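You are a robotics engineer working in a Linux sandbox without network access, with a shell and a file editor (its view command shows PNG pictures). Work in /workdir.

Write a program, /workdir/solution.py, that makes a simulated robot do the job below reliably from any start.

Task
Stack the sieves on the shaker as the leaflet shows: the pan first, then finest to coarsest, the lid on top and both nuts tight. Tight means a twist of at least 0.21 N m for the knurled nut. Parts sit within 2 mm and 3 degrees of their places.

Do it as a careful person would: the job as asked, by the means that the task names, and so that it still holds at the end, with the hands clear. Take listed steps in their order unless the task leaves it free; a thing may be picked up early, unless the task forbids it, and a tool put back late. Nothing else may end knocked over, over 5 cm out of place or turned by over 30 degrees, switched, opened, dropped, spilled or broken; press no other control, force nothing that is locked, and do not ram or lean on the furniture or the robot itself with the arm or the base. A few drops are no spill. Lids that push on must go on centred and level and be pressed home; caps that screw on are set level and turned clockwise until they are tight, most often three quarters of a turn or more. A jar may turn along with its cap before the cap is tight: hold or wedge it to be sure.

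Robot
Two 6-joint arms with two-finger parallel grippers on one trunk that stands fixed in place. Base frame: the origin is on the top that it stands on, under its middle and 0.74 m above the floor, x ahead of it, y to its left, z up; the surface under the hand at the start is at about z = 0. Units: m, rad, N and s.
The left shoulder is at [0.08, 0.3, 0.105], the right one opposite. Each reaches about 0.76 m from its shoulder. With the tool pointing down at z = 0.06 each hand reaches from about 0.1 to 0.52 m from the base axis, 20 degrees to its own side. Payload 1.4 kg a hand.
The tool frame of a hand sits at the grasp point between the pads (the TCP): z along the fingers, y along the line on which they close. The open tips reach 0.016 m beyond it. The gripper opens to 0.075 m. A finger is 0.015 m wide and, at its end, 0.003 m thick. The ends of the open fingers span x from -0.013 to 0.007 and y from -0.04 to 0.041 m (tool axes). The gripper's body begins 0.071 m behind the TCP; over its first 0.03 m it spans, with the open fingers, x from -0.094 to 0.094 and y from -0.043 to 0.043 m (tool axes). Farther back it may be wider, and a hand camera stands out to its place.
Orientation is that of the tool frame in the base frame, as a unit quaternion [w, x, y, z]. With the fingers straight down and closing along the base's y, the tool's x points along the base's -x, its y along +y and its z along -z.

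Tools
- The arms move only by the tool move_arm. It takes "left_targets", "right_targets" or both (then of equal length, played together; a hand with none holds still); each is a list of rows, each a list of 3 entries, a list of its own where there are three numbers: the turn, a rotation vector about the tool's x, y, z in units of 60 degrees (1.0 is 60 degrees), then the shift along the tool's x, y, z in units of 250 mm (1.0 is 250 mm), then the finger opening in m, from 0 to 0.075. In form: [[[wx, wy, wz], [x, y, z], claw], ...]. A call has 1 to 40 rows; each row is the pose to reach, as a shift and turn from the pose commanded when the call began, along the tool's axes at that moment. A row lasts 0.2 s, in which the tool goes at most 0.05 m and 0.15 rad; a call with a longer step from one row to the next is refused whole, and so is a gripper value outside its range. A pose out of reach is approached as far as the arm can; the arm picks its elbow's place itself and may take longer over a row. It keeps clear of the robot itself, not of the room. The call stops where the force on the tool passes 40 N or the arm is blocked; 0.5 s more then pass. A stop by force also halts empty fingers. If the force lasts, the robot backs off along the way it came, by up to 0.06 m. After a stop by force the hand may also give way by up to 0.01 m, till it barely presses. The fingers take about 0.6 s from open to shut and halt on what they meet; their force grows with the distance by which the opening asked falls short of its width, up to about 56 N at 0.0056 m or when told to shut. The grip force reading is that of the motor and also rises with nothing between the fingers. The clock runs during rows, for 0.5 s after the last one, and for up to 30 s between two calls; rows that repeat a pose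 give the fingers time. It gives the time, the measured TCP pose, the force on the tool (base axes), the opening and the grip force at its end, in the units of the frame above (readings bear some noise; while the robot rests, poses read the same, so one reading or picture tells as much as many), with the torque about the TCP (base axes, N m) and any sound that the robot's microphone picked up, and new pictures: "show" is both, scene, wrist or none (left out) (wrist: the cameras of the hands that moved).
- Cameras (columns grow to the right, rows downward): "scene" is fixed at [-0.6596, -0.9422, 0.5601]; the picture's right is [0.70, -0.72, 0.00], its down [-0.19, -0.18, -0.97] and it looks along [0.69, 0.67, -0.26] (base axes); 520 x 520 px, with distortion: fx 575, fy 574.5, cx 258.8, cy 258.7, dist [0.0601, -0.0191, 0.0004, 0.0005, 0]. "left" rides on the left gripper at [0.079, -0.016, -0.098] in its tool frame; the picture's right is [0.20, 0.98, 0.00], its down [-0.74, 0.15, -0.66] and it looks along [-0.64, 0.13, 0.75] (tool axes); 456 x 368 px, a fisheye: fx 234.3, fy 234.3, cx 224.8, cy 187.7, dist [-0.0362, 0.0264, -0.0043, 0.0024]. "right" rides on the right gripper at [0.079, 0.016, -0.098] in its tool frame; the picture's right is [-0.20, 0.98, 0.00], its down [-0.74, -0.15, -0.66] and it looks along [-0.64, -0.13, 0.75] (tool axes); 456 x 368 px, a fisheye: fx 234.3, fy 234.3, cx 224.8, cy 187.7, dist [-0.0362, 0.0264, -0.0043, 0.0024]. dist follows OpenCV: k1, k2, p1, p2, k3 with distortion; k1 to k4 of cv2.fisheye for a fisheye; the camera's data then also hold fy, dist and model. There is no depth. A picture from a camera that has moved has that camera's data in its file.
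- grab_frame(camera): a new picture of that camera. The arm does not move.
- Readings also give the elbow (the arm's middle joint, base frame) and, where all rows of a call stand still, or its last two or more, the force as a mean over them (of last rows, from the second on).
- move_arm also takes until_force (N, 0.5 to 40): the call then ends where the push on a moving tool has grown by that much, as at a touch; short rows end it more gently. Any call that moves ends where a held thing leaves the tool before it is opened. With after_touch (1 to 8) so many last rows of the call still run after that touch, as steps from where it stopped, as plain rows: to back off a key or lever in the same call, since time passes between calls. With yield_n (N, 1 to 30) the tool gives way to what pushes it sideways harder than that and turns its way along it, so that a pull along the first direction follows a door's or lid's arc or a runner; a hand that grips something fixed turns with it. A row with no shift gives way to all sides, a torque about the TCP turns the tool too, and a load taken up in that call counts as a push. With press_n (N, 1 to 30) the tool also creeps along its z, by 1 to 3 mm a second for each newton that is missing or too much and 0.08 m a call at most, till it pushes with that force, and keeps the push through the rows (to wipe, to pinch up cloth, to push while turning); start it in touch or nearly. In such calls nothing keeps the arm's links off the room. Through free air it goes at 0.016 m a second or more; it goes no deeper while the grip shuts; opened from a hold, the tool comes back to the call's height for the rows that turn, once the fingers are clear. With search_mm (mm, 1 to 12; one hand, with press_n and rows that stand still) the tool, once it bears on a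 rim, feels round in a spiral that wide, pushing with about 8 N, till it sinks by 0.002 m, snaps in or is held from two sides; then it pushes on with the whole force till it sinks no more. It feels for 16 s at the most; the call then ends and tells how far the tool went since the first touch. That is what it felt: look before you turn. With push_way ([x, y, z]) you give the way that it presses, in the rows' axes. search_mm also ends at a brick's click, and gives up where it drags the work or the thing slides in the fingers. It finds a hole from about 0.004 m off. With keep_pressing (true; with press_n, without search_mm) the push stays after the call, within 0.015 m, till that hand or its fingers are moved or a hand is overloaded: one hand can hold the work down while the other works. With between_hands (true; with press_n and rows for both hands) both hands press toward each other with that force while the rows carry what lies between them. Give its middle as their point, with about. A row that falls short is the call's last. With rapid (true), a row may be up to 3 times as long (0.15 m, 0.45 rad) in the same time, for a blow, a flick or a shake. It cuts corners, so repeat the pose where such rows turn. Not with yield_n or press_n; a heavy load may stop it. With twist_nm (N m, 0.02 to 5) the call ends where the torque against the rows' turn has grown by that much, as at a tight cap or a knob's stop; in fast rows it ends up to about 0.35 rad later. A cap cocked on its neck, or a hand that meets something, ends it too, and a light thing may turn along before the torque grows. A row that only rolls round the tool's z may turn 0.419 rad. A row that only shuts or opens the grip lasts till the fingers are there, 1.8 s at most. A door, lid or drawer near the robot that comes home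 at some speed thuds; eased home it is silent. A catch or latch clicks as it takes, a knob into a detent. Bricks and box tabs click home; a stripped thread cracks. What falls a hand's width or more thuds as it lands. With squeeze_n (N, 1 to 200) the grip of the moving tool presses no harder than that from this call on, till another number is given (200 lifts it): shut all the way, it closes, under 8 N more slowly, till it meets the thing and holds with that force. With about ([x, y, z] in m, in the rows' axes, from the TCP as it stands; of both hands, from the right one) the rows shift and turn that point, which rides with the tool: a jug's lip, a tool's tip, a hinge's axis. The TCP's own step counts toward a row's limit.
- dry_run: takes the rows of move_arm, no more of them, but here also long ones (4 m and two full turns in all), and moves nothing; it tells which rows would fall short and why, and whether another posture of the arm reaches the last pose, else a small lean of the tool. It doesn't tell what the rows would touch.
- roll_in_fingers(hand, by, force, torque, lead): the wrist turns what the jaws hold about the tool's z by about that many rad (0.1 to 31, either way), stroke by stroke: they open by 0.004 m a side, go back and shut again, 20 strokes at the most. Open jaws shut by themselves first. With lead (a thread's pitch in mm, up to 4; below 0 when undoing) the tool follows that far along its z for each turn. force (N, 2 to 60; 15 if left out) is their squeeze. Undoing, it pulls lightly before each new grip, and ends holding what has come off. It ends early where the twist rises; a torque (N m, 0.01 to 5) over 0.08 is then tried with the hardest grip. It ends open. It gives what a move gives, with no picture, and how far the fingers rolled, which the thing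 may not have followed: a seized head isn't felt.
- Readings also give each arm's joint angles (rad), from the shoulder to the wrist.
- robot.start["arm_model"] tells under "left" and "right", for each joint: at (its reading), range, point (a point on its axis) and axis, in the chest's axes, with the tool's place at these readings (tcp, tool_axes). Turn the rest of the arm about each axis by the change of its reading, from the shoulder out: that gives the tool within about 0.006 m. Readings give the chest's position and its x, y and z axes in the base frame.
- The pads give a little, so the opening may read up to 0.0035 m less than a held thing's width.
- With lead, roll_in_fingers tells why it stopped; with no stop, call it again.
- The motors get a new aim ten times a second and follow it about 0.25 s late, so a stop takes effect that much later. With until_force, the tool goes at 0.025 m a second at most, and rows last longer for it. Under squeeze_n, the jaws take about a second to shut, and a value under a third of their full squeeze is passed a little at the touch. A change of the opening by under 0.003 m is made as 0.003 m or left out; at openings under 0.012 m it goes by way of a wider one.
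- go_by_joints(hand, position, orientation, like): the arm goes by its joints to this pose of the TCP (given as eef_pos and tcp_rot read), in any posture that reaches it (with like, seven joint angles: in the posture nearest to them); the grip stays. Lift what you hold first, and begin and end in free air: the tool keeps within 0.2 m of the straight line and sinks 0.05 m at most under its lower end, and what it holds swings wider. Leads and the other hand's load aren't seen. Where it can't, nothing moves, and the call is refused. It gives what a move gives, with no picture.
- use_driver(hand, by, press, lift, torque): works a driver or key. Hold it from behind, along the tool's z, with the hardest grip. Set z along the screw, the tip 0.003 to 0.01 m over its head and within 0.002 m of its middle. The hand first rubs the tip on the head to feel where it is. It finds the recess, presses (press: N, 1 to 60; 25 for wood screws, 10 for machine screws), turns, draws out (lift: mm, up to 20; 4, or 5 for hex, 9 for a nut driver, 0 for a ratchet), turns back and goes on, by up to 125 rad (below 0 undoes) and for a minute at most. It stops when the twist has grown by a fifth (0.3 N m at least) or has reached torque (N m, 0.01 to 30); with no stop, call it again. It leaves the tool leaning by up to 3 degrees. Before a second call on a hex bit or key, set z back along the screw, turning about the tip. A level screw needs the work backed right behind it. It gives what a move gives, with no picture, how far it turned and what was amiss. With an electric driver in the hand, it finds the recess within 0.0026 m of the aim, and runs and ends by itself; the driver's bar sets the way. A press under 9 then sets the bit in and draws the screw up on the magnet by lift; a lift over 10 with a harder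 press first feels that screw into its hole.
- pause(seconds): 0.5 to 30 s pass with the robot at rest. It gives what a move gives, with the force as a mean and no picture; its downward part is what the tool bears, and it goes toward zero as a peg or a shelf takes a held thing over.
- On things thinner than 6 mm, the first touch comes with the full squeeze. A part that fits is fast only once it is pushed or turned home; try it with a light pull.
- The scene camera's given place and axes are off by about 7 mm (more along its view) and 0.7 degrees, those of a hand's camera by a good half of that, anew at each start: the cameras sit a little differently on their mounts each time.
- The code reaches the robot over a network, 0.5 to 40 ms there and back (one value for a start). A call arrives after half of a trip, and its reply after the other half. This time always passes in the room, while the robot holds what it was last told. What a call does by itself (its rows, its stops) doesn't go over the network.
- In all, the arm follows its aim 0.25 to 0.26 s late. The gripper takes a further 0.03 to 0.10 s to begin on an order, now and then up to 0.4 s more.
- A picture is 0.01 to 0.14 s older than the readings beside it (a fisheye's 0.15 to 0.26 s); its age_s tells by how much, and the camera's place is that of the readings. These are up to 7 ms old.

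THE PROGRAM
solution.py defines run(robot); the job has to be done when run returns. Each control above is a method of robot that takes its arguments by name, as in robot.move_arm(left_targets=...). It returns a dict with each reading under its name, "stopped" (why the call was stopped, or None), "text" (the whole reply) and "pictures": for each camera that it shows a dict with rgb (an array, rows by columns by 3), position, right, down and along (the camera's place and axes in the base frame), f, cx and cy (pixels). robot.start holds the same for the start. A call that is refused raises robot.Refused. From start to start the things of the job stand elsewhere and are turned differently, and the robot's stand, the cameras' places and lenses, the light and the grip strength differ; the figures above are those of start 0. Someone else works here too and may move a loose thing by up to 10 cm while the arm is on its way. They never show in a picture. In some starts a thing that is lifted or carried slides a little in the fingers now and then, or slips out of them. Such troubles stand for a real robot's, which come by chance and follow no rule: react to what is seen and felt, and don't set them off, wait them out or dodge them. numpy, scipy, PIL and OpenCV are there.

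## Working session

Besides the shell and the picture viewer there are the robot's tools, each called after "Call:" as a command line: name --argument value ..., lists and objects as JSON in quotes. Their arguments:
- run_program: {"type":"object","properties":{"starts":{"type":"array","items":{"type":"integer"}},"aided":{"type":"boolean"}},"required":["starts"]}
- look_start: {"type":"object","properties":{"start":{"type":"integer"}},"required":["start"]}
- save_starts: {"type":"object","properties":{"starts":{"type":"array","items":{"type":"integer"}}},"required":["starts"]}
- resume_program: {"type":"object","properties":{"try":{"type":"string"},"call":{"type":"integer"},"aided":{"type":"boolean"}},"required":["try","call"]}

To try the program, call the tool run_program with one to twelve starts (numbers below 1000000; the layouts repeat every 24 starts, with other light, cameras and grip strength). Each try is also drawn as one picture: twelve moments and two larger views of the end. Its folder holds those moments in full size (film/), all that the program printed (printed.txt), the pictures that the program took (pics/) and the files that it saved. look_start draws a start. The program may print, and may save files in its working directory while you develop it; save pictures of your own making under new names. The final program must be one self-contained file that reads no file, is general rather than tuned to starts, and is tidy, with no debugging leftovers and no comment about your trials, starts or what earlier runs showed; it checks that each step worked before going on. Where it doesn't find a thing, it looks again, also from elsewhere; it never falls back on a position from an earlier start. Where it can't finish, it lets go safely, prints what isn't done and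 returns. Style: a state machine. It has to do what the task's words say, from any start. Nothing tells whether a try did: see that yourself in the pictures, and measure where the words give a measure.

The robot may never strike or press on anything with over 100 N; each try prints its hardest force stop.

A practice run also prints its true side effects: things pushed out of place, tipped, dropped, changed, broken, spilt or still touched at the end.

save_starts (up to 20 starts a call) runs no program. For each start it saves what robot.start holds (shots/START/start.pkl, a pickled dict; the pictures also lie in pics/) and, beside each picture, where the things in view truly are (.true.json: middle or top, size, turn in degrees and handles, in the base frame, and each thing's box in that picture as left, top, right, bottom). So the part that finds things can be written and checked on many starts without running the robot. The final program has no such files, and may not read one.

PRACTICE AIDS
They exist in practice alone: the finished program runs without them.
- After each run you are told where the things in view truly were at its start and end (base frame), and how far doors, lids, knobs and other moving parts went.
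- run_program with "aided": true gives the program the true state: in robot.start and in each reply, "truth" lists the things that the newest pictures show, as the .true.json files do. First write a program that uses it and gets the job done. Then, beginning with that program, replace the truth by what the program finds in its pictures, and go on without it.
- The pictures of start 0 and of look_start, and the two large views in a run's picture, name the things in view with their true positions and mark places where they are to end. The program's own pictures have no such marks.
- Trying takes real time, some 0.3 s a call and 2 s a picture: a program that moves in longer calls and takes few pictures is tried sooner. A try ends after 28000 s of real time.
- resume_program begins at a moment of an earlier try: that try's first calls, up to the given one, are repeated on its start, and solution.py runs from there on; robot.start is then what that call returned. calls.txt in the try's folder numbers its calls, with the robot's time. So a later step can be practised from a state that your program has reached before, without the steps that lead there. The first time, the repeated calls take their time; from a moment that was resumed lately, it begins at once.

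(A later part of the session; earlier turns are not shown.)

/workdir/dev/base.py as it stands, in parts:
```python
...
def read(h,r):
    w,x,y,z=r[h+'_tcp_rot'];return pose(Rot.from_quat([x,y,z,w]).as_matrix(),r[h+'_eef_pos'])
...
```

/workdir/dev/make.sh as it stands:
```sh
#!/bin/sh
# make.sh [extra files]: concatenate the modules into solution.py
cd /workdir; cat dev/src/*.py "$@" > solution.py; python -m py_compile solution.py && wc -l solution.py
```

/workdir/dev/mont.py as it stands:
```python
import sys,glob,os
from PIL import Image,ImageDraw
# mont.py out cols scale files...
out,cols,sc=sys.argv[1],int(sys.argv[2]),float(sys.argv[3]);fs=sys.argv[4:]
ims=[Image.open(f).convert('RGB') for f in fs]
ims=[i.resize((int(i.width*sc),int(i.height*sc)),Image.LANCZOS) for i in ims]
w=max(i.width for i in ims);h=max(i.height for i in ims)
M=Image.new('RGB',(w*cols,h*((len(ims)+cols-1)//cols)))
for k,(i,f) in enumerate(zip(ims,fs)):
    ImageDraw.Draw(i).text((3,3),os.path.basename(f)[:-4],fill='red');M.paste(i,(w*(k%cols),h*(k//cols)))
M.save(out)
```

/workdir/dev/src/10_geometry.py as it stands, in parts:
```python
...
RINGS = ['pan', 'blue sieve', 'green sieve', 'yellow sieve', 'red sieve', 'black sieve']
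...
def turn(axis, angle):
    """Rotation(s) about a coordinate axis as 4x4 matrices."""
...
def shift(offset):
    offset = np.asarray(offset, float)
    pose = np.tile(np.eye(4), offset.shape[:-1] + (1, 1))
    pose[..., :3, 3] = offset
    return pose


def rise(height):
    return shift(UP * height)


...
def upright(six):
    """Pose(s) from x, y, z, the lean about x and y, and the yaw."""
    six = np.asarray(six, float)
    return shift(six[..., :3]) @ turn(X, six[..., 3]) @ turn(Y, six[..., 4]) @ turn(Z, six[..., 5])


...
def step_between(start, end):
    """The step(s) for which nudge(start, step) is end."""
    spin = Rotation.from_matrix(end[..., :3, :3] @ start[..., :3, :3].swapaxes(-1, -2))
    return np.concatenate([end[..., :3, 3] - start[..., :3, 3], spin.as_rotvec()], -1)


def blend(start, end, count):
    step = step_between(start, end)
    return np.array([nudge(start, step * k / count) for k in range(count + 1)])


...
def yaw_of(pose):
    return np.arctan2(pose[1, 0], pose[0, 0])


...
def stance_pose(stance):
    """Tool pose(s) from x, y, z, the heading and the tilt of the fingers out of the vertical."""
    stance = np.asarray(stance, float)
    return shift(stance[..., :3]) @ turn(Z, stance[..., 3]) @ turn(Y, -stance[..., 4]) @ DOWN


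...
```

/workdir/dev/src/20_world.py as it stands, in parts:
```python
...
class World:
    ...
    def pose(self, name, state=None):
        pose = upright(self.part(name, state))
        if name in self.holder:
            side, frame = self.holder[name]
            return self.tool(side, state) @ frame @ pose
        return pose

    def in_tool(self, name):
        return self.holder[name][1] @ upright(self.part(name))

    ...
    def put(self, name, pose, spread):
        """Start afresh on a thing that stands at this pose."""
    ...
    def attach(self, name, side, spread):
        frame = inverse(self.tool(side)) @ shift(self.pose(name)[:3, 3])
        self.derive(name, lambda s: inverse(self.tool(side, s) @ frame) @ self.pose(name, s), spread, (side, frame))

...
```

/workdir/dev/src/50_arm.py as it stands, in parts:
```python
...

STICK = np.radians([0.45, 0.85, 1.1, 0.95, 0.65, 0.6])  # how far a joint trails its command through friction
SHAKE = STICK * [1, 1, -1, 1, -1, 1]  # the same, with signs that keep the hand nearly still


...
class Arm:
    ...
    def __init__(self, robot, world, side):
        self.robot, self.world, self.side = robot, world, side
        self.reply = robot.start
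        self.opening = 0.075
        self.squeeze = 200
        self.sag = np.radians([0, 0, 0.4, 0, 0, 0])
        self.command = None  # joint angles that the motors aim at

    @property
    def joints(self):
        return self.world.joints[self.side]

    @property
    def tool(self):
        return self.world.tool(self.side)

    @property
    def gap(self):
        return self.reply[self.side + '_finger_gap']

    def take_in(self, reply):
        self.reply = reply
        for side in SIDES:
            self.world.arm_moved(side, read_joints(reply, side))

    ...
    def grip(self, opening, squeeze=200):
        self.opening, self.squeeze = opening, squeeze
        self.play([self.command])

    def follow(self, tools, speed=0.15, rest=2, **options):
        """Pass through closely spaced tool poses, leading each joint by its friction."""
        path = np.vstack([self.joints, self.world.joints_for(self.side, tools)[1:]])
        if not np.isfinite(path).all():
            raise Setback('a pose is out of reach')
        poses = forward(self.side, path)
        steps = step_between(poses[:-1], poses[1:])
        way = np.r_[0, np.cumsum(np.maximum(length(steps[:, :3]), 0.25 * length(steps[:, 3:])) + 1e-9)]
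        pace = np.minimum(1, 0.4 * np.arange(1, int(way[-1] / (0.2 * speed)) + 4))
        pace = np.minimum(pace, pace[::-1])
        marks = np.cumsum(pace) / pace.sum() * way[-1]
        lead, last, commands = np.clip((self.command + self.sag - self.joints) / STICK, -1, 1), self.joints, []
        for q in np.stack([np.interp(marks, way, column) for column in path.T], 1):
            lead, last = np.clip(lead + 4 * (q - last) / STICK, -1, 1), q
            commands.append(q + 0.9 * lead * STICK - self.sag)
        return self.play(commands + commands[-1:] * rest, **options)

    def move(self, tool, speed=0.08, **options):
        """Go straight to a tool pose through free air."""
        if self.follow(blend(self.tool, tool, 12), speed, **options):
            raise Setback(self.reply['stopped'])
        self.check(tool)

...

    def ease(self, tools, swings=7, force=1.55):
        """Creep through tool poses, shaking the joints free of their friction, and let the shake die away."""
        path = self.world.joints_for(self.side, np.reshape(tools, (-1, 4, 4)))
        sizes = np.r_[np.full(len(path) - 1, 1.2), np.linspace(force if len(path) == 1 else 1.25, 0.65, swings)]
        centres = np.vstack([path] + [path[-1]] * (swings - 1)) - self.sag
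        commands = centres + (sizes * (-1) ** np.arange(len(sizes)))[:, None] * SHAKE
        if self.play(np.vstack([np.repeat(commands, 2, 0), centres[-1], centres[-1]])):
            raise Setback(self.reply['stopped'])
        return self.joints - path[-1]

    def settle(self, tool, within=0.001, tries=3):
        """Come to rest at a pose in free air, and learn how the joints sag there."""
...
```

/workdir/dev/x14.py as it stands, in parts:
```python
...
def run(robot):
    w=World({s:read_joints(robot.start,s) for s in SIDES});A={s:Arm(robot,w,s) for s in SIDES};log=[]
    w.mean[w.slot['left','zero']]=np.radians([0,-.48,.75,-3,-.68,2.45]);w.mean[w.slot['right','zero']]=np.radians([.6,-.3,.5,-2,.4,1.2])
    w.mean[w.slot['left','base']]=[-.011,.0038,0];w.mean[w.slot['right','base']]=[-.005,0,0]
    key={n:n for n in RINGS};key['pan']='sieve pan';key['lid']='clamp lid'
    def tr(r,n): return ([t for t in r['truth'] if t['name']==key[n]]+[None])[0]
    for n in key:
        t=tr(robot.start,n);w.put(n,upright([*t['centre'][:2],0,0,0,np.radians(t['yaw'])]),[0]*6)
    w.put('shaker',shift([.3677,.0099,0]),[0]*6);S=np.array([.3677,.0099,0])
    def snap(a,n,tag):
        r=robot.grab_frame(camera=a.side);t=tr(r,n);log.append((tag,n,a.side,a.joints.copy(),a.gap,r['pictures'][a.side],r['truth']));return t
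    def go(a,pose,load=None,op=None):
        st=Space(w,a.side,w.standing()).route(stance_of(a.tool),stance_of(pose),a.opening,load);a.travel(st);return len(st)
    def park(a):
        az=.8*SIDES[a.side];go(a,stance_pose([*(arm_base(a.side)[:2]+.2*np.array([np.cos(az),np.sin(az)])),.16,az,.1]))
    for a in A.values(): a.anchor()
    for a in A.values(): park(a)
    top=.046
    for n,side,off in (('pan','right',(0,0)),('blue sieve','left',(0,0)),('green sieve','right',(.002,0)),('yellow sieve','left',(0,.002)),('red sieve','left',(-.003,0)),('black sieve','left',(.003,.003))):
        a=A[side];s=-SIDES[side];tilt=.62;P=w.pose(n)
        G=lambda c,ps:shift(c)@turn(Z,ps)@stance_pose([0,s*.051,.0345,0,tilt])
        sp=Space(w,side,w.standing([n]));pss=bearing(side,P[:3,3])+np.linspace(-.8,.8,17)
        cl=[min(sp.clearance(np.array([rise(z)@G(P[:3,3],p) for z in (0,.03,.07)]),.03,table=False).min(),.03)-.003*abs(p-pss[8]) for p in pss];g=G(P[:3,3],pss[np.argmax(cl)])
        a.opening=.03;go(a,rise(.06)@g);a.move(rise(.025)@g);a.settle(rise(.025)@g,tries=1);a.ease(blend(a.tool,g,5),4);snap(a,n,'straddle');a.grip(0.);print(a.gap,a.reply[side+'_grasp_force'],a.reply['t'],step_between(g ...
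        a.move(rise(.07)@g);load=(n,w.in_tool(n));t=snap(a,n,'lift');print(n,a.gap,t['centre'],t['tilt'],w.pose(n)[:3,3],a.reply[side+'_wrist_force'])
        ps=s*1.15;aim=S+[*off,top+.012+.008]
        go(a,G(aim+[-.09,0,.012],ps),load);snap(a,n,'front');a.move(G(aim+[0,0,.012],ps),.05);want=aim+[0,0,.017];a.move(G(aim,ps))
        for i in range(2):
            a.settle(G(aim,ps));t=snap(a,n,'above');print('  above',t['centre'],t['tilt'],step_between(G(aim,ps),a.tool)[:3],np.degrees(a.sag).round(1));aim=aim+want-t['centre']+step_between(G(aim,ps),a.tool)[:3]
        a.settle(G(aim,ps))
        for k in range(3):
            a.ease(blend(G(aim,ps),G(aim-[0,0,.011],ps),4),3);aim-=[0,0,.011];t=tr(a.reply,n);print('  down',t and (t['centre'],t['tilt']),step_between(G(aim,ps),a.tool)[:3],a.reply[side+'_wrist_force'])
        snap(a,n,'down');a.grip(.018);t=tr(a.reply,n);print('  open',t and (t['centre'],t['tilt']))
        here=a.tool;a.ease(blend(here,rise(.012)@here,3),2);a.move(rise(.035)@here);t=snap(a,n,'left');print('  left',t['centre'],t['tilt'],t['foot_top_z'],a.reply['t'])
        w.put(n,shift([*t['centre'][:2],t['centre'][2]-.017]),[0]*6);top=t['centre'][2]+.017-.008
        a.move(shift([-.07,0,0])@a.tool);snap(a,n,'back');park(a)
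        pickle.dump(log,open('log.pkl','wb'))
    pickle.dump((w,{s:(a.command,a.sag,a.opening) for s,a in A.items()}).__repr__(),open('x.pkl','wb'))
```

View /workdir/view/a.png

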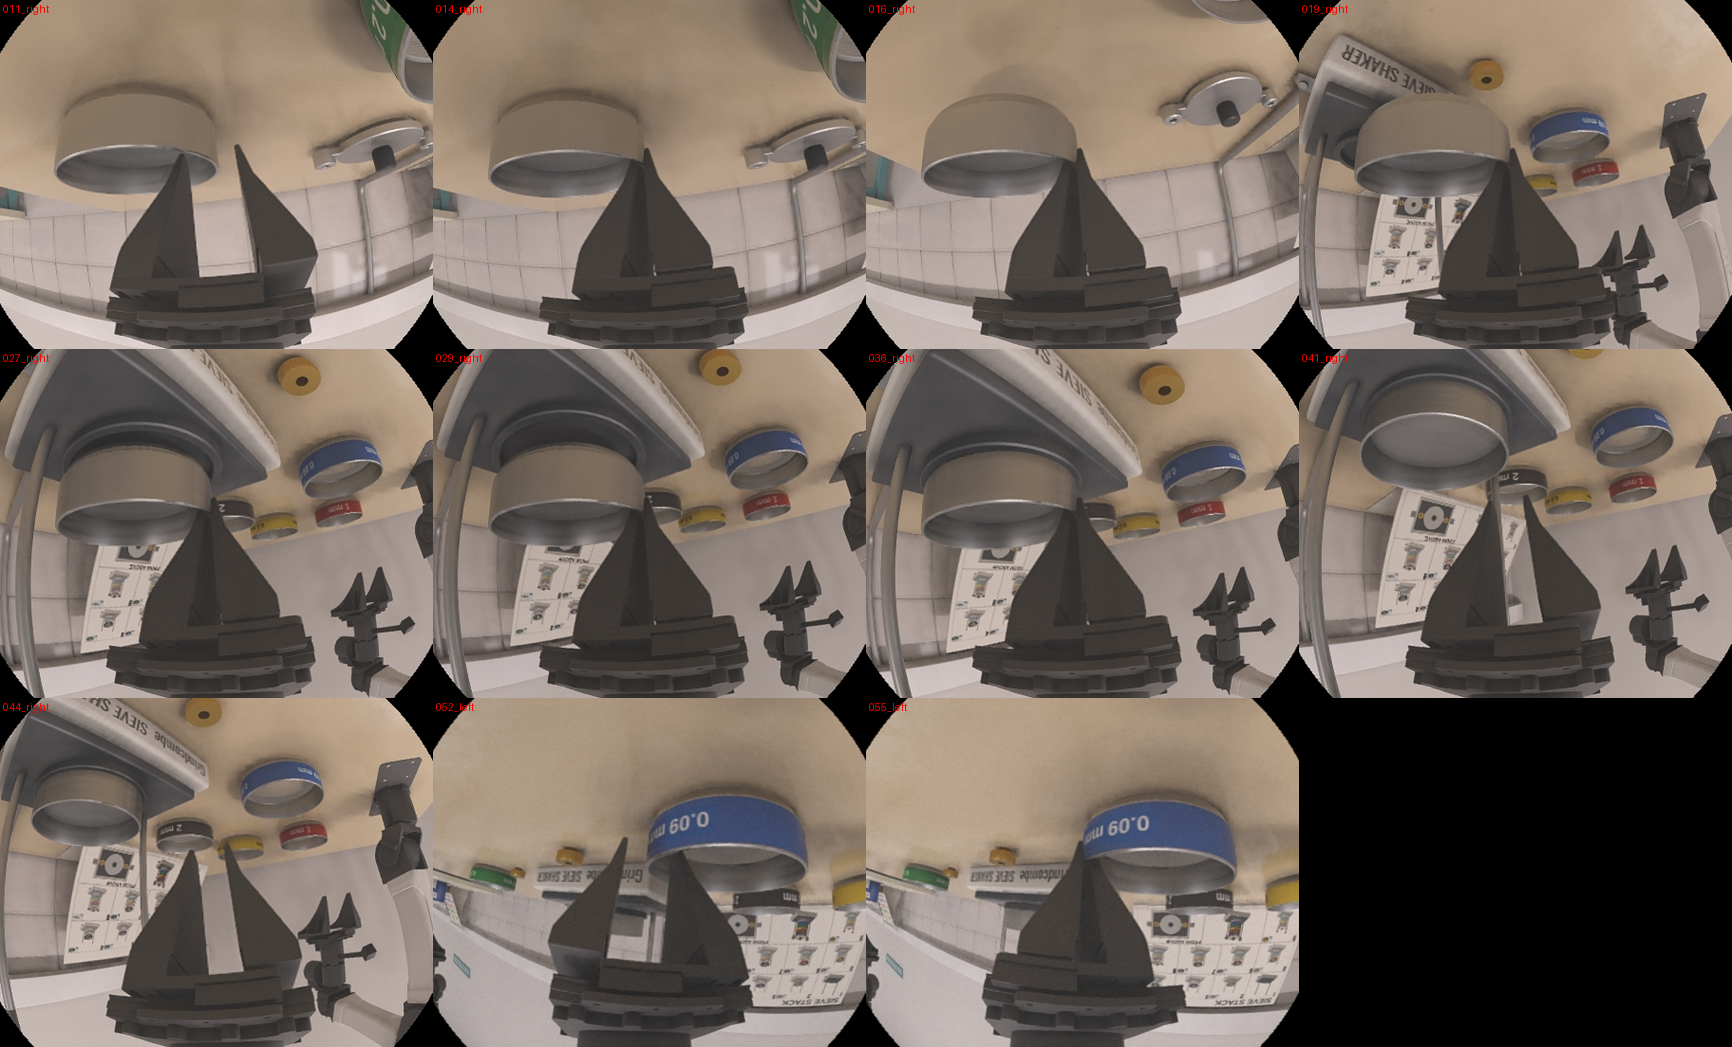

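```bash
cd /workdir
python - <<'E'
import re
s=open('/workdir/dev/src/50_arm.py').read()
s=s.replace("""STICK = np.radians([0.45, 0.85, 1.1, 0.95, 0.65, 0.6])  # how far a joint trails its command through friction
SHAKE = STICK * [1, 1, -1, 1, -1, 1]  # the same, with signs that keep the hand nearly still
""","""SHAKE = np.array([1, 1, -1, 1, -1, 1])  # joints shaken with these signs keep the hand nearly still
""")
s=s.replace("""    def take_in(self""","""    @property
    def stick(self):
        \"\"\"How far each joint trails its command through friction.\"\"\"
        return np.radians([0.45, 0.9 + 0.65 * np.sin(self.joints[1]), 1.15, 1.1, 0.8, 0.75])

    def take_in(self""")
s=s.replace("lead, last, commands = np.clip((self.command + self.sag - self.joints) / STICK","stick = self.stick\n        lead, last, commands = np.clip((self.command + self.sag - self.joints) / stick").replace("(q - last) / STICK","(q - last) / stick").replace("0.9 * lead * STICK","0.8 * lead * stick").replace("[:, None] * SHAKE","[:, None] * SHAKE * self.stick")
s=s.replace("swings=7, force=1.55","swings=9, force=1.6").replace("1.2), np.linspace(force if len(path) == 1 else 1.25, 0.65","1.3), np.linspace(force if len(path) == 1 else 1.3, 0.65")
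open('/workdir/dev/src/50_arm.py','w').write(s)
s=open('/workdir/dev/x14.py').read()
s=s.replace("    for n in key:\n        t=tr(robot.start,n);w.put(n,upright([*t['centre'][:2],0,0,0,np.radians(t['yaw'])]),[0]*6)\n","""    def refresh():
        r=robot.grab_frame(camera='scene')
        for n in key:
            t=tr(r,n)
            if t: w.put(n,upright([*t['centre'][:2],t['foot_top_z'][0],0,0,np.radians(t['yaw'])]),[0]*6)
    refresh()
""")
s=s.replace("    top=.046\n    for n,side,off in (","    todo=list((").replace("(.003,.003))):\n","""(.003,.003))))
    while todo:
        n,side,off=todo[0]
        if w.pose(n)[2,3]>.02: todo.pop(0);continue
        top=max([.047]+[w.pose(m)[2,3]+.027 for m in RINGS if w.pose(m)[2,3]>.02])
""")
s=s.replace("[0,s*.051,.0345,0,tilt]","[-.004,s*.051,.030,0,tilt]")
s=s.replace("        a.move(rise(.07)@g);load","""        try: a.move(rise(.07)@g)
        except Setback as e:
            print('LOST',e,a.reply['t'],a.tool[2,3]);a.grip(.03);refresh();continue
        load""").replace("snap(a,n,'straddle');","").replace("snap(a,n,'shut');","").replace(",tr(a.reply,n)['centre']);",");")
s=s.replace("top+.012+.008","top+.007+.008").replace("step_between(G(aim,ps),a.tool)[:3],np.deg","(1000*step_between(G(aim,ps),a.tool)[:3]).round(1),np.deg").replace("step_between(G(aim,ps),a.tool)[:3],a.reply","(1000*step_between(G(aim,ps),a.tool)[:3]).round(1),a.reply").replace("[0,0,.011]","[0,0,.008]")
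s=s[:s.index("    pickle.dump((w,")]
open('/workdir/dev/x14.py','w').write(s)
E
dev/make.sh dev/x14.py; tail -8 runs/015_start0/calls.txt
```

```text
647 solution.py
36 81.8 s move_arm
37 83.7 s move_arm
38 87.5 s move_arm
39 92.0 s move_arm
40 92.0 s grab_frame
41 93.0 s move_arm
42 93.0 s grab_frame
43 95.1 s move_arm
```

Call:
resume_program --try "015_start0" --call 34 --aided true

```text
start 0: the program ran to its end; ended at 465 s after 159 calls; force stops 0; side effects: none; picture: runs/016_start0/film.png
truly, at the start (base frame, m): sieve pan middle [0.405, -0.407, 0.017], turned 177.0 degrees; blue sieve middle [0.236, 0.183, 0.017], turned -61.0 degrees; green sieve middle [0.299, -0.246, 0.017], turned -84.0 degrees; yellow sieve middle [0.392, 0.381, 0.017], turned -91.0 degrees; red sieve middle [0.248, 0.393, 0.017], turned -2.0 degrees; black sieve middle [0.432, 0.231, 0.017], turned -131.0 degrees; clamp lid middle [0.486, -0.186, 0.019], turned 100.0 degrees; knurled nut middle [0.3, -0.147, 0.008], turned -75.0 degrees; knurled nut middle [0.25, 0.032, 0.008], turned -48.0 degrees; leaflet middle [0.67, 0.312, 0.133], turned -90.0 degrees
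truly, at the end (base frame, m): sieve pan middle [0.368, 0.01, 0.064], turned -113.0 degrees; blue sieve middle [0.369, 0.01, 0.09], turned -95.0 degrees; green sieve middle [0.369, 0.01, 0.116], turned -33.0 degrees; yellow sieve middle [0.369, 0.01, 0.142], turned -167.0 degrees; red sieve middle [0.369, 0.008, 0.172], turned -96.0 degrees; black sieve middle [0.368, 0.012, 0.202], turned 171.0 degrees; clamp lid middle [0.486, -0.186, 0.019], turned 100.0 degrees; knurled nut middle [0.3, -0.147, 0.008], turned -75.0 degrees; knurled nut middle [0.25, 0.032, 0.008], turned -48.0 degrees
5, 0.7]
  open ([0.368, 0.009, 0.09], 0)
  left [0.368, 0.009, 0.09] 0 [0.073, 0.107] 164.1
0.0026 56.0 186.6 [-0.0003  0.0001 -0.0021 -0.0018  0.0064  0.0008]
green sieve 0.0026 [0.295, -0.25, 0.085] 3 [ 0.2954 -0.2489  0.0663] [-0.9, -1.0, -3.8]
  above [0.372, 0.005, 0.131] 2 [-1.1 -1.1 -0.6] [ 0.2  1.4  1.   0.4  0.1 -0.3]
  above [0.369, 0.011, 0.133] 2 [0.2 0.4 0.8] [ 0.1  1.3  1.   0.5  0.1 -0.3]
  down ([0.369, 0.009, 0.123], 2) [-1.2 -1.1 -0.9] [-0.5, -0.3, -2.5]
  down ([0.369, 0.01, 0.118], 2) [-0.9  0.4  1.8] [-0.1, 0.3, -1.7]
  down ([0.369, 0.01, 0.118], 2) [-0.4  0.5  9.9] [-1.0, 0.3, 1.0]
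  open ([0.369, 0.01, 0.116], 0)
  left [0.369, 0.01, 0.116] 0 [0.099, 0.133] 241.7
0.0026 56.0 263.9 [ 0.001   0.0006  0.0015 -0.0028 -0.0017 -0.0032]
yellow sieve 0.0026 [0.388, 0.38, 0.079] 1 [0.3863 0.3804 0.0627] [0.0, 0.6, -2.3]
  above [0.368, 0.011, 0.154] 1 [-1.3  0.  -1. ] [-0.6 -0.   1.3  0.6  0.4  0.1]
  above [0.368, 0.012, 0.157] 1 [-0.6 -0.5 -0.9] [-0.7  0.1  1.2  0.7  0.4 -0.1]
  down ([0.366, 0.012, 0.15], 1) [-0.7  0.1  0.4] [-0.2, 0.6, -1.5]
  down ([0.368, 0.01, 0.145], 0) [ 1.3 -0.8  2.8] [0.2, 0.0, -2.4]
  down ([0.368, 0.01, 0.143], 1) [ 1.8 -1.4  9. ] [1.0, -0.2, 0.6]
  open ([0.369, 0.01, 0.142], 0)
  left [0.369, 0.01, 0.142] 0 [0.125, 0.159] 315.1
0.0026 55.9 337.0 [ 0.0013  0.0005  0.0029 -0.0005 -0.0099  0.0015]
red sieve 0.0026 [0.247, 0.391, 0.083] 1 [0.2448 0.3917 0.0663] [-0.6, 0.8, -2.4]
  above [0.366, 0.009, 0.18] 2 [-0.2 -0.  -0.6] [-0.6 -0.1  1.2  0.7  0.5  0. ]
  above [0.364, 0.011, 0.183] 2 [-0.8  0.6 -0.9] [-0.6 -0.2  1.5  0.6  0.5  0. ]
  down ([0.364, 0.01, 0.177], 2) [0.3 0.5 1.9] [-0.1, -0.2, -1.4]
  down ([0.366, 0.008, 0.177], 1) [ 1.3 -1.2  9. ] [1.0, -0.8, 1.1]
  down ([0.367, 0.006, 0.177], 3) [ 2.1 -2.8 15.8] [-0.9, 0.6, 2.0]
  open ([0.368, 0.008, 0.172], 11)
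  left [0.368, 0.008, 0.172] 11 [0.146, 0.199] 388.1
0.0026 55.6 411.2 [ 0.0007  0.0013  0.0031 -0.0021 -0.0058  0.0011]
black sieve 0.0026 [0.428, 0.229, 0.079] 2 [0.4259 0.2279 0.062 ] [0.0, 0.7, -1.9]
  above [0.371, 0.012, 0.21] 1 [-0.8  0.7  0. ] [-0.5 -0.1  1.1  0.7  0.4  0. ]
  above [0.371, 0.013, 0.212] 2 [-0.  -0.3 -1.6] [-0.6 -0.1  1.4  0.6  0.5  0.1]
  down ([0.369, 0.014, 0.205], 1) [-1.8  0.5 -0. ] [-0.2, 0.3, -2.3]
  down ([0.368, 0.013, 0.203], 2) [-2.2  0.7  4.3] [-0.6, 0.5, -0.7]
  down ([0.368, 0.012, 0.202], 3) [-2.4  0.1 11. ] [-1.3, 0.1, 2.1]
  open ([0.368, 0.012, 0.202], 3)
  left [0.368, 0.012, 0.202] 3 [0.181, 0.222] 458.1
```

```bash
cd /workdir; head -c 3500 runs/016_start0/printed.txt
```

```text
0.0026 55.5 95.2 [-0.0002 -0.0011  0.003  -0.0007  0.0029 -0.    ]
LOST stopped in row 8 (left hand): the held thing left the tool; the commanded pose is now the measured one 97.3 0.10058293751750119
0.0026 55.5 110.0 [ 0.001  -0.0007  0.0031  0.0011 -0.0007 -0.0052]
blue sieve 0.0026 [0.231, 0.172, 0.08] 1 [0.2273 0.1751 0.0623] [0.3, 0.8, -2.7]
  above [0.369, 0.009, 0.102] 1 [-0.3 -0.  -0.8] [-0.5  0.   1.2  0.7  0.5  0. ]
  above [0.368, 0.011, 0.106] 1 [ 0.1  0.3 -0. ] [-0.6  0.1  1.2  0.8  0.4 -0. ]
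  down ([0.368, 0.009, 0.1], 1) [0.4 0.6 2. ] [-1.2, 0.3, -2.5]
  down ([0.368, 0.01, 0.092], 1) [0.2 0.4 2. ] [-0.3, 0.6, -1.7]
  down ([0.368, 0.009, 0.091], 1) [ 0.2 -0.2  8.4] [-0.8, 0.5, 0.7]
  open ([0.368, 0.009, 0.09], 0)
  left [0.368, 0.009, 0.09] 0 [0.073, 0.107] 164.1
0.0026 56.0 186.6 [-0.0003  0.0001 -0.0021 -0.0018  0.0064  0.0008]
green sieve 0.0026 [0.295, -0.25, 0.085] 3 [ 0.2954 -0.2489  0.0663] [-0.9, -1.0, -3.8]
  above [0.372, 0.005, 0.131] 2 [-1.1 -1.1 -0.6] [ 0.2  1.4  1.   0.4  0.1 -0.3]
  above [0.369, 0.011, 0.133] 2 [0.2 0.4 0.8] [ 0.1  1.3  1.   0.5  0.1 -0.3]
  down ([0.369, 0.009, 0.123], 2) [-1.2 -1.1 -0.9] [-0.5, -0.3, -2.5]
  down ([0.369, 0.01, 0.118], 2) [-0.9  0.4  1.8] [-0.1, 0.3, -1.7]
  down ([0.369, 0.01, 0.118], 2) [-0.4  0.5  9.9] [-1.0, 0.3, 1.0]
  open ([0.369, 0.01, 0.116], 0)
  left [0.369, 0.01, 0.116] 0 [0.099, 0.133] 241.7
0.0026 56.0 263.9 [ 0.001   0.0006  0.0015 -0.0028 -0.0017 -0.0032]
yellow sieve 0.0026 [0.388, 0.38, 0.079] 1 [0.3863 0.3804 0.0627] [0.0, 0.6, -2.3]
  above [0.368, 0.011, 0.154] 1 [-1.3  0.  -1. ] [-0.6 -0.   1.3  0.6  0.4  0.1]
  above [0.368, 0.012, 0.157] 1 [-0.6 -0.5 -0.9] [-0.7  0.1  1.2  0.7  0.4 -0.1]
  down ([0.366, 0.012, 0.15], 1) [-0.7  0.1  0.4] [-0.2, 0.6, -1.5]
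  down ([0.368, 0.01, 0.145], 0) [ 1.3 -0.8  2.8] [0.2, 0.0, -2.4]
  down ([0.368, 0.01, 0.143], 1) [ 1.8 -1.4  9. ] [1.0, -0.2, 0.6]
  open ([0.369, 0.01, 0.142], 0)
  left [0.369, 0.01, 0.142] 0 [0.125, 0.159] 315.1
0.0026 55.9 337.0 [ 0.0013  0.0005  0.0029 -0.0005 -0.0099  0.0015]
red sieve 0.0026 [0.247, 0.391, 0.083] 1 [0.2448 0.3917 0.0663] [-0.6, 0.8, -2.4]
  above [0.366, 0.009, 0.18] 2 [-0.2 -0.  -0.6] [-0.6 -0.1  1.2  0.7  0.5  0. ]
  above [0.364, 0.011, 0.183] 2 [-0.8  0.6 -0.9] [-0.6 -0.2  1.5  0.6  0.5  0. ]
  down ([0.364, 0.01, 0.177], 2) [0.3 0.5 1.9] [-0.1, -0.2, -1.4]
  down ([0.366, 0.008, 0.177], 1) [ 1.3 -1.2  9. ] [1.0, -0.8, 1.1]
  down ([0.367, 0.006, 0.177], 3) [ 2.1 -2.8 15.8] [-0.9, 0.6, 2.0]
  open ([0.368, 0.008, 0.172], 11)
  left [0.368, 0.008, 0.172] 11 [0.146, 0.199] 388.1
0.0026 55.6 411.2 [ 0.0007  0.0013  0.0031 -0.0021 -0.0058  0.0011]
black sieve 0.0026 [0.428, 0.229, 0.079] 2 [0.4259 0.2279 0.062 ] [0.0, 0.7, -1.9]
  above [0.371, 0.012, 0.21] 1 [-0.8  0.7  0. ] [-0.5 -0.1  1.1  0.7  0.4  0. ]
  above [0.371, 0.013, 0.212] 2 [-0.  -0.3 -1.6] [-0.6 -0.1  1.4  0.6  0.5  0.1]
  down ([0.369, 0.014, 0.205], 1) [-1.8  0.5 -0. ] [-0.2, 0.3, -2.3]
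  down ([0.368, 0.013, 0.203], 2) [-2.2  0.7  4.3] [-0.6, 0.5, -0.7]
  down ([0.368, 0.012, 0.202], 3) [-2.4  0.1 11. ] [-1.3, 0.1, 2.1]
  open ([0.368, 0.012, 0.202], 3)
  left [0.368, 0.012, 0.202] 3 [0.181, 0.222] 458.1
```

```bash
cd /workdir
python - <<'E'
s=open('/workdir/dev/x14.py').read()
s=s[:s.index("    todo=list(")]+'''    a=A['right'];n='lid';side='right';tilt=.75
    G=lambda c,ps:shift(c)@turn(Z,ps)@rise(.028)@stance_pose([0,0,0,0,tilt])@shift([0,0,-.008])
    while True:
        P=w.pose(n);ps0=np.radians(45)+yaw_of(P)-np.radians(100);g=G(P[:3,3],ps0)
        a.opening=.045;go(a,rise(.09)@g);snap(a,n,'hover');a.move(rise(.02)@g);snap(a,n,'near');a.ease(blend(a.tool,g,4),4);a.grip(0.);snap(a,n,'shut');w.attach(n,side,[0]*6)
        try: a.move(rise(.08)@g);break
        except Setback as e:
            print('LOST',e,a.reply['t'],a.tool[2,3]);a.grip(.045);refresh()
    load=(n,w.in_tool(n));t=snap(a,n,'lift');print(a.gap,t,w.pose(n)[:3,3])
    ps=ps0+np.pi/2-np.radians(t['yaw']);aim=S+[0,0,.25]
    go(a,G(aim+[0,0,.02],ps),load);snap(a,n,'high');a.move(G(aim,ps));want=aim+[0,0,.019]
    for i in range(2):
        a.settle(G(aim,ps),tries=2);t=snap(a,n,'above');print('above',t['centre'],t['yaw'],t['tilt']);aim=aim+want-t['centre']+step_between(G(aim,ps),a.tool)[:3];ps+=np.radians(90-t['yaw'])
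    for off,dy in (((0,0),0),((.002,0),0),((0,.003),0),((0,0),2),((.004,0),0)):
        c=aim+[*off,0];p=ps+np.radians(dy);a.settle(G(c,p),tries=1);t=tr(a.reply,n);print(off,dy,t['centre'],t['yaw'],t['tilt'])
        for k in range(2):
            a.ease(blend(G(c,p),G(c-[0,0,.012],p),4),3);c=c-[0,0,.012];t=tr(a.reply,n);print('  down',t['centre'],t['yaw'],t['tilt'],(1000*step_between(G(c,p),a.tool)[:3]).round(1),a.reply[side+'_wrist_force'])
        if off==(0,0): snap(a,n,'down')
        a.ease(blend(G(c,p),G(aim+[0,0,.003],ps),5),2)
    pickle.dump(log,open('log.pkl','wb'))
'''
open('/workdir/dev/x17.py','w').write(s)
E
dev/make.sh dev/x17.py
```

```text
641 solution.py
```

Call:
run_program --starts '[0]' --aided true

```text
start 0: the program ran to its end; ended at 125 s after 45 calls; force stops 0; side effects: nest lid is still touched; picture: runs/017_start0/film.png
truly, at the start (base frame, m): sieve pan middle [0.405, -0.407, 0.017], turned 177.0 degrees; blue sieve middle [0.236, 0.183, 0.017], turned -61.0 degrees; green sieve middle [0.299, -0.246, 0.017], turned -84.0 degrees; yellow sieve middle [0.392, 0.381, 0.017], turned -91.0 degrees; red sieve middle [0.248, 0.393, 0.017], turned -2.0 degrees; black sieve middle [0.432, 0.231, 0.017], turned -131.0 degrees; clamp lid middle [0.486, -0.186, 0.019], turned 100.0 degrees; knurled nut middle [0.3, -0.147, 0.008], turned -75.0 degrees; knurled nut middle [0.25, 0.032, 0.008], turned -48.0 degrees; leaflet middle [0.67, 0.312, 0.133], turned -90.0 degrees
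truly, at the end (base frame, m): sieve pan middle [0.405, -0.407, 0.017], turned 177.0 degrees; blue sieve middle [0.236, 0.183, 0.017], turned -61.0 degrees; green sieve middle [0.299, -0.246, 0.017], turned -84.0 degrees; yellow sieve middle [0.392, 0.381, 0.017], turned -91.0 degrees; red sieve middle [0.248, 0.393, 0.017], turned -2.0 degrees; black sieve middle [0.432, 0.231, 0.017], turned -131.0 degrees; clamp lid middle [0.367, 0.009, 0.277], turned 90.0 degrees; knurled nut middle [0.3, -0.147, 0.008], turned -75.0 degrees; knurled nut middle [0.25, 0.032, 0.008], turned -48.0 degrees
0.0251 {'name': 'clamp lid', 'centre': [0.474, -0.194, 0.075], 'size': [0.164, 0.108, 0.038], 'yaw': 100.0, 'tilt': 5, 'foot_top_z': [0.05, 0.099]} [ 0.4715 -0.193   0.057 ]
above [0.368, 0.01, 0.257] 91.0 2
above [0.368, 0.009, 0.273] 90.0 2
(0, 0) 0 [0.368, 0.01, 0.264] 90.0 2
  down [0.367, 0.01, 0.254] 90.0 1 [-1.   0.1 -1.9] [1.2, 2.1, -2.4]
  down [0.367, 0.009, 0.243] 90.0 1 [-0.1 -0.6 -1.7] [-0.1, 0.6, -3.0]
(0.002, 0) 0 [0.371, 0.009, 0.271] 90.0 2
  down [0.37, 0.01, 0.262] 90.0 2 [-1.1  0.5  5.7] [0.4, 1.3, -1.4]
  down [0.368, 0.01, 0.242] 90.0 1 [-1.5  0.5 -1.9] [1.2, 1.0, -3.0]
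(0, 0.003) 0 [0.367, 0.013, 0.268] 90.0 2
  down [0.37, 0.015, 0.263] 90.0 2 [1.2 2.1 6.4] [0.7, 0.7, -3.1]
  down [0.37, 0.014, 0.263] 90.0 3 [ 0.9  1.1 16.9] [-0.3, 1.6, 1.5]
(0, 0) 2 [0.368, 0.009, 0.268] 92.0 2
  down [0.369, 0.01, 0.261] 92.0 2 [1.4 0.1 3.8] [0.7, 0.0, -3.1]
  down [0.369, 0.01, 0.262] 92.0 2 [ 0.5  0.2 16.9] [-1.2, -0.6, -2.8]
(0.004, 0) 0 [0.372, 0.009, 0.267] 90.0 2
  down [0.372, 0.012, 0.264] 90.0 1 [0.2 2.4 7.3] [-0.5, -0.9, -3.2]
  down [0.374, 0.013, 0.263] 90.0 2 [ 0.9  3.7 17.2] [0.8, 0.6, -0.6]
```

```bash
cd /workdir; head -4 runs/017_start0/printed.txt; python dev/mont.py view/a.png 3 1.25 $(ls runs/017_start0/pics/*.png | grep -v -e /000_ -e scene)
```

```text
0.0251 {'name': 'clamp lid', 'centre': [0.474, -0.194, 0.075], 'size': [0.164, 0.108, 0.038], 'yaw': 100.0, 'tilt': 5, 'foot_top_z': [0.05, 0.099]} [ 0.4715 -0.193   0.057 ]
above [0.368, 0.01, 0.257] 91.0 2
above [0.368, 0.009, 0.273] 90.0 2
(0, 0) 0 [0.368, 0.01, 0.264] 90.0 2
```

View /workdir/view/a.png

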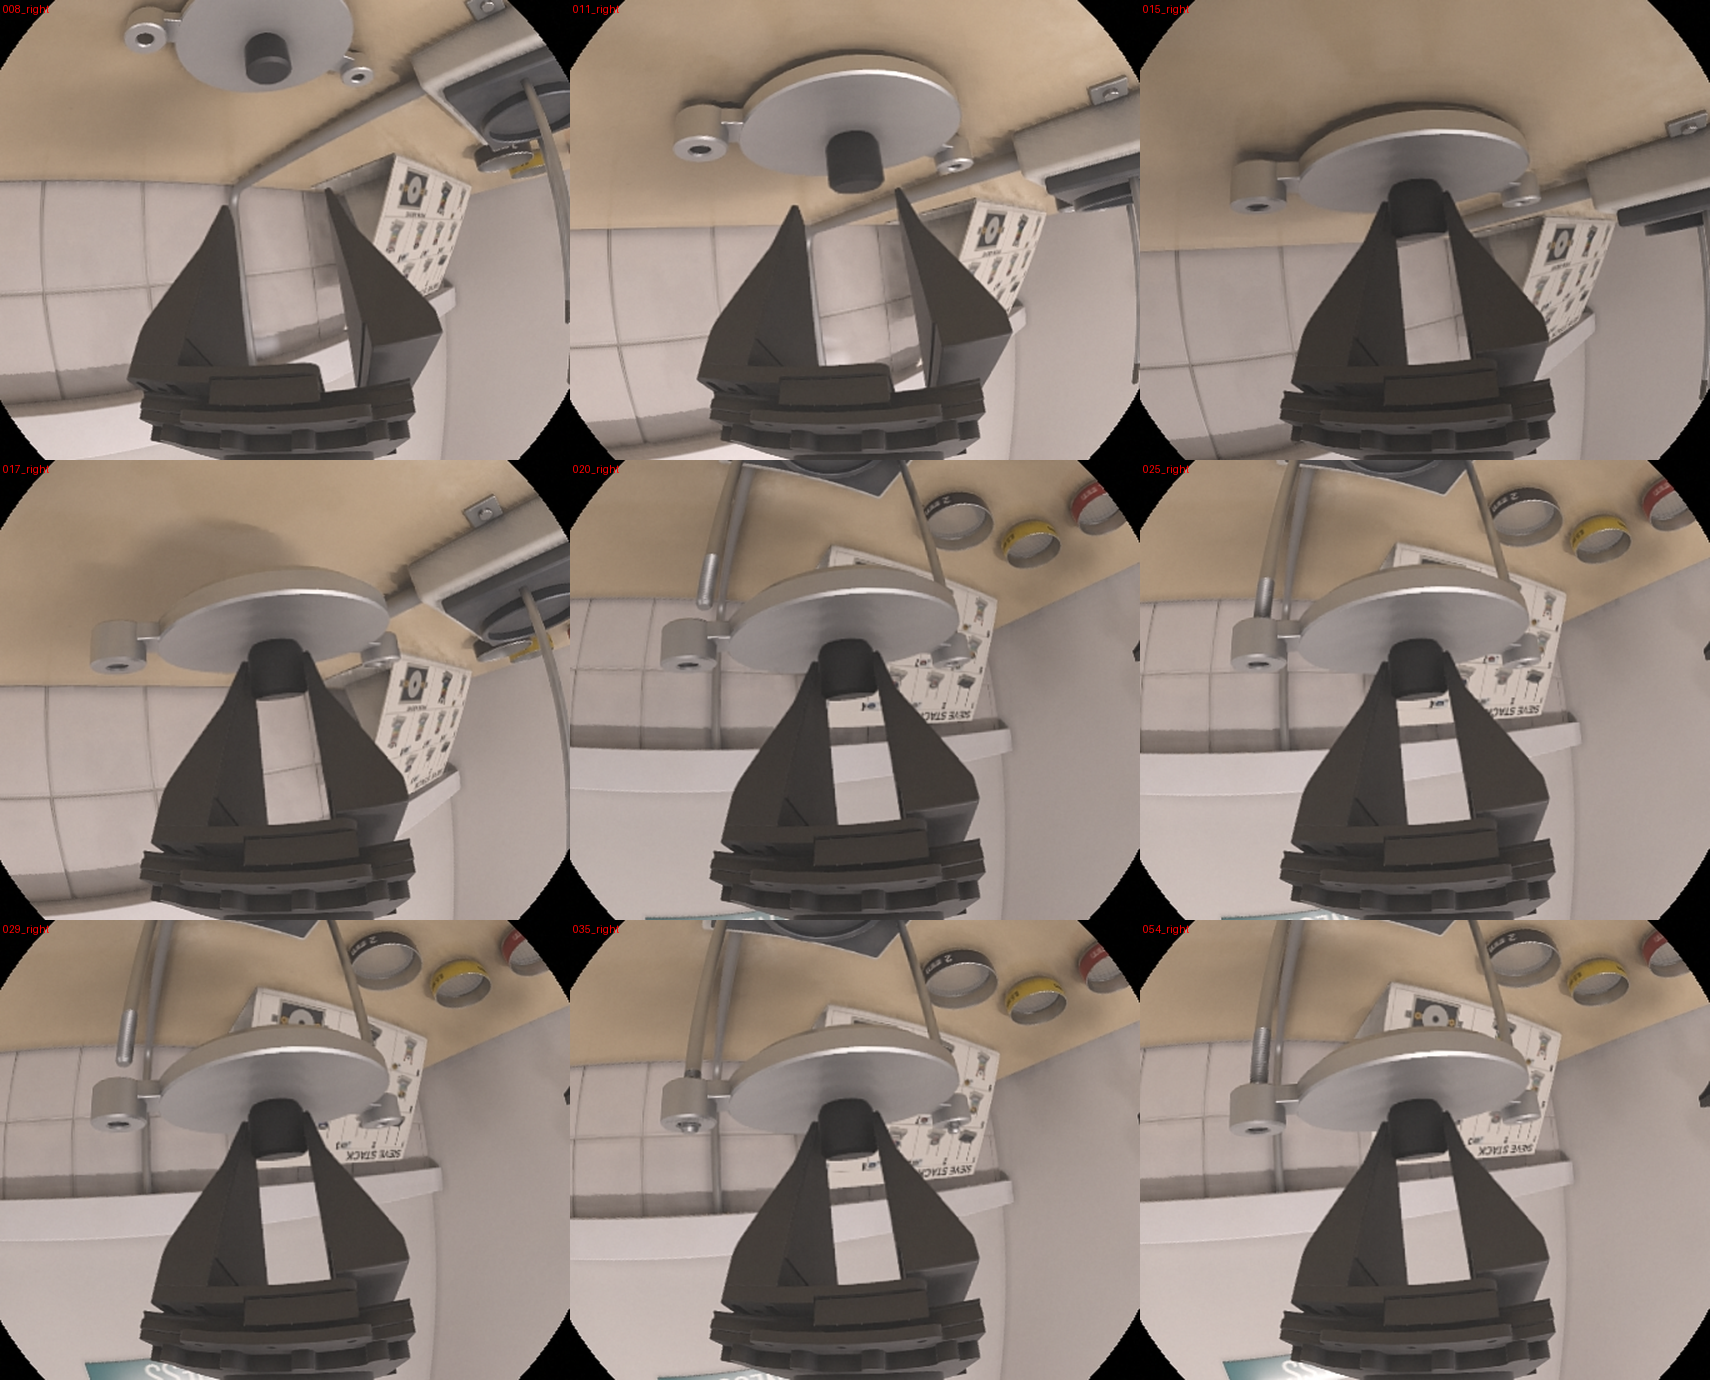

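```bash
cd /workdir
python - <<'E'
import pickle
L=pickle.load(open('/workdir/runs/016_start0/log.pkl','rb'))
import glob
fs=sorted(f for f in glob.glob('/workdir/runs/016_start0/pics/*.png') if 'scene' not in f and '/000_' not in f)
print(len(L),len(fs));print([(l[0],l[1][:3],f.split('/')[-1][:-4]) for l,f in zip(L,fs[-len(L):])])
E
python dev/mont.py view/a.png 3 1.25 $(ls runs/016_start0/pics/*.png | grep -v -e /000_ -e scene | tail -21 | sed -n '2p;4p;5p;6p;7p;11p;13p;14p;21p')
```

```text
35 36
[('lift', 'blu', '070_left'), ('front', 'blu', '072_left'), ('above', 'blu', '080_left'), ('above', 'blu', '084_left'), ('down', 'blu', '091_left'), ('left', 'blu', '095_left'), ('back', 'blu', '097_left'), ('lift', 'gre', '107_right'), ('front', 'gre', '110_right'), ('above', 'gre', '117_right'), ('above', 'gre', '121_right'), ('down', 'gre', '127_right'), ('left', 'gre', '131_right'), ('back', 'gre', '133_right'), ('lift', 'yel', '143_left'), ('front', 'yel', '145_left'), ('above', 'yel', '152_left'), ('above', 'yel', '154_left'), ('down', 'yel', '160_left'), ('left', 'yel', '165_left'), ('back', 'yel', '167_left'), ('lift', 'red', '176_left'), ('front', 'red', '178_left'), ('above', 'red', '185_left'), ('above', 'red', '187_left'), ('down', 'red', '193_left'), ('left', 'red', '197_left'), ('back', 'red', '199_left'), ('lift', 'bla', '208_left'), ('front', 'bla', '210_left'), ('above', 'bla', '216_left'), ('above', 'bla', '218_left'), ('down', 'bla', '224_left'), ('left', 'bla', '228_left'), ('back', 'bla', '230_left')]
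```

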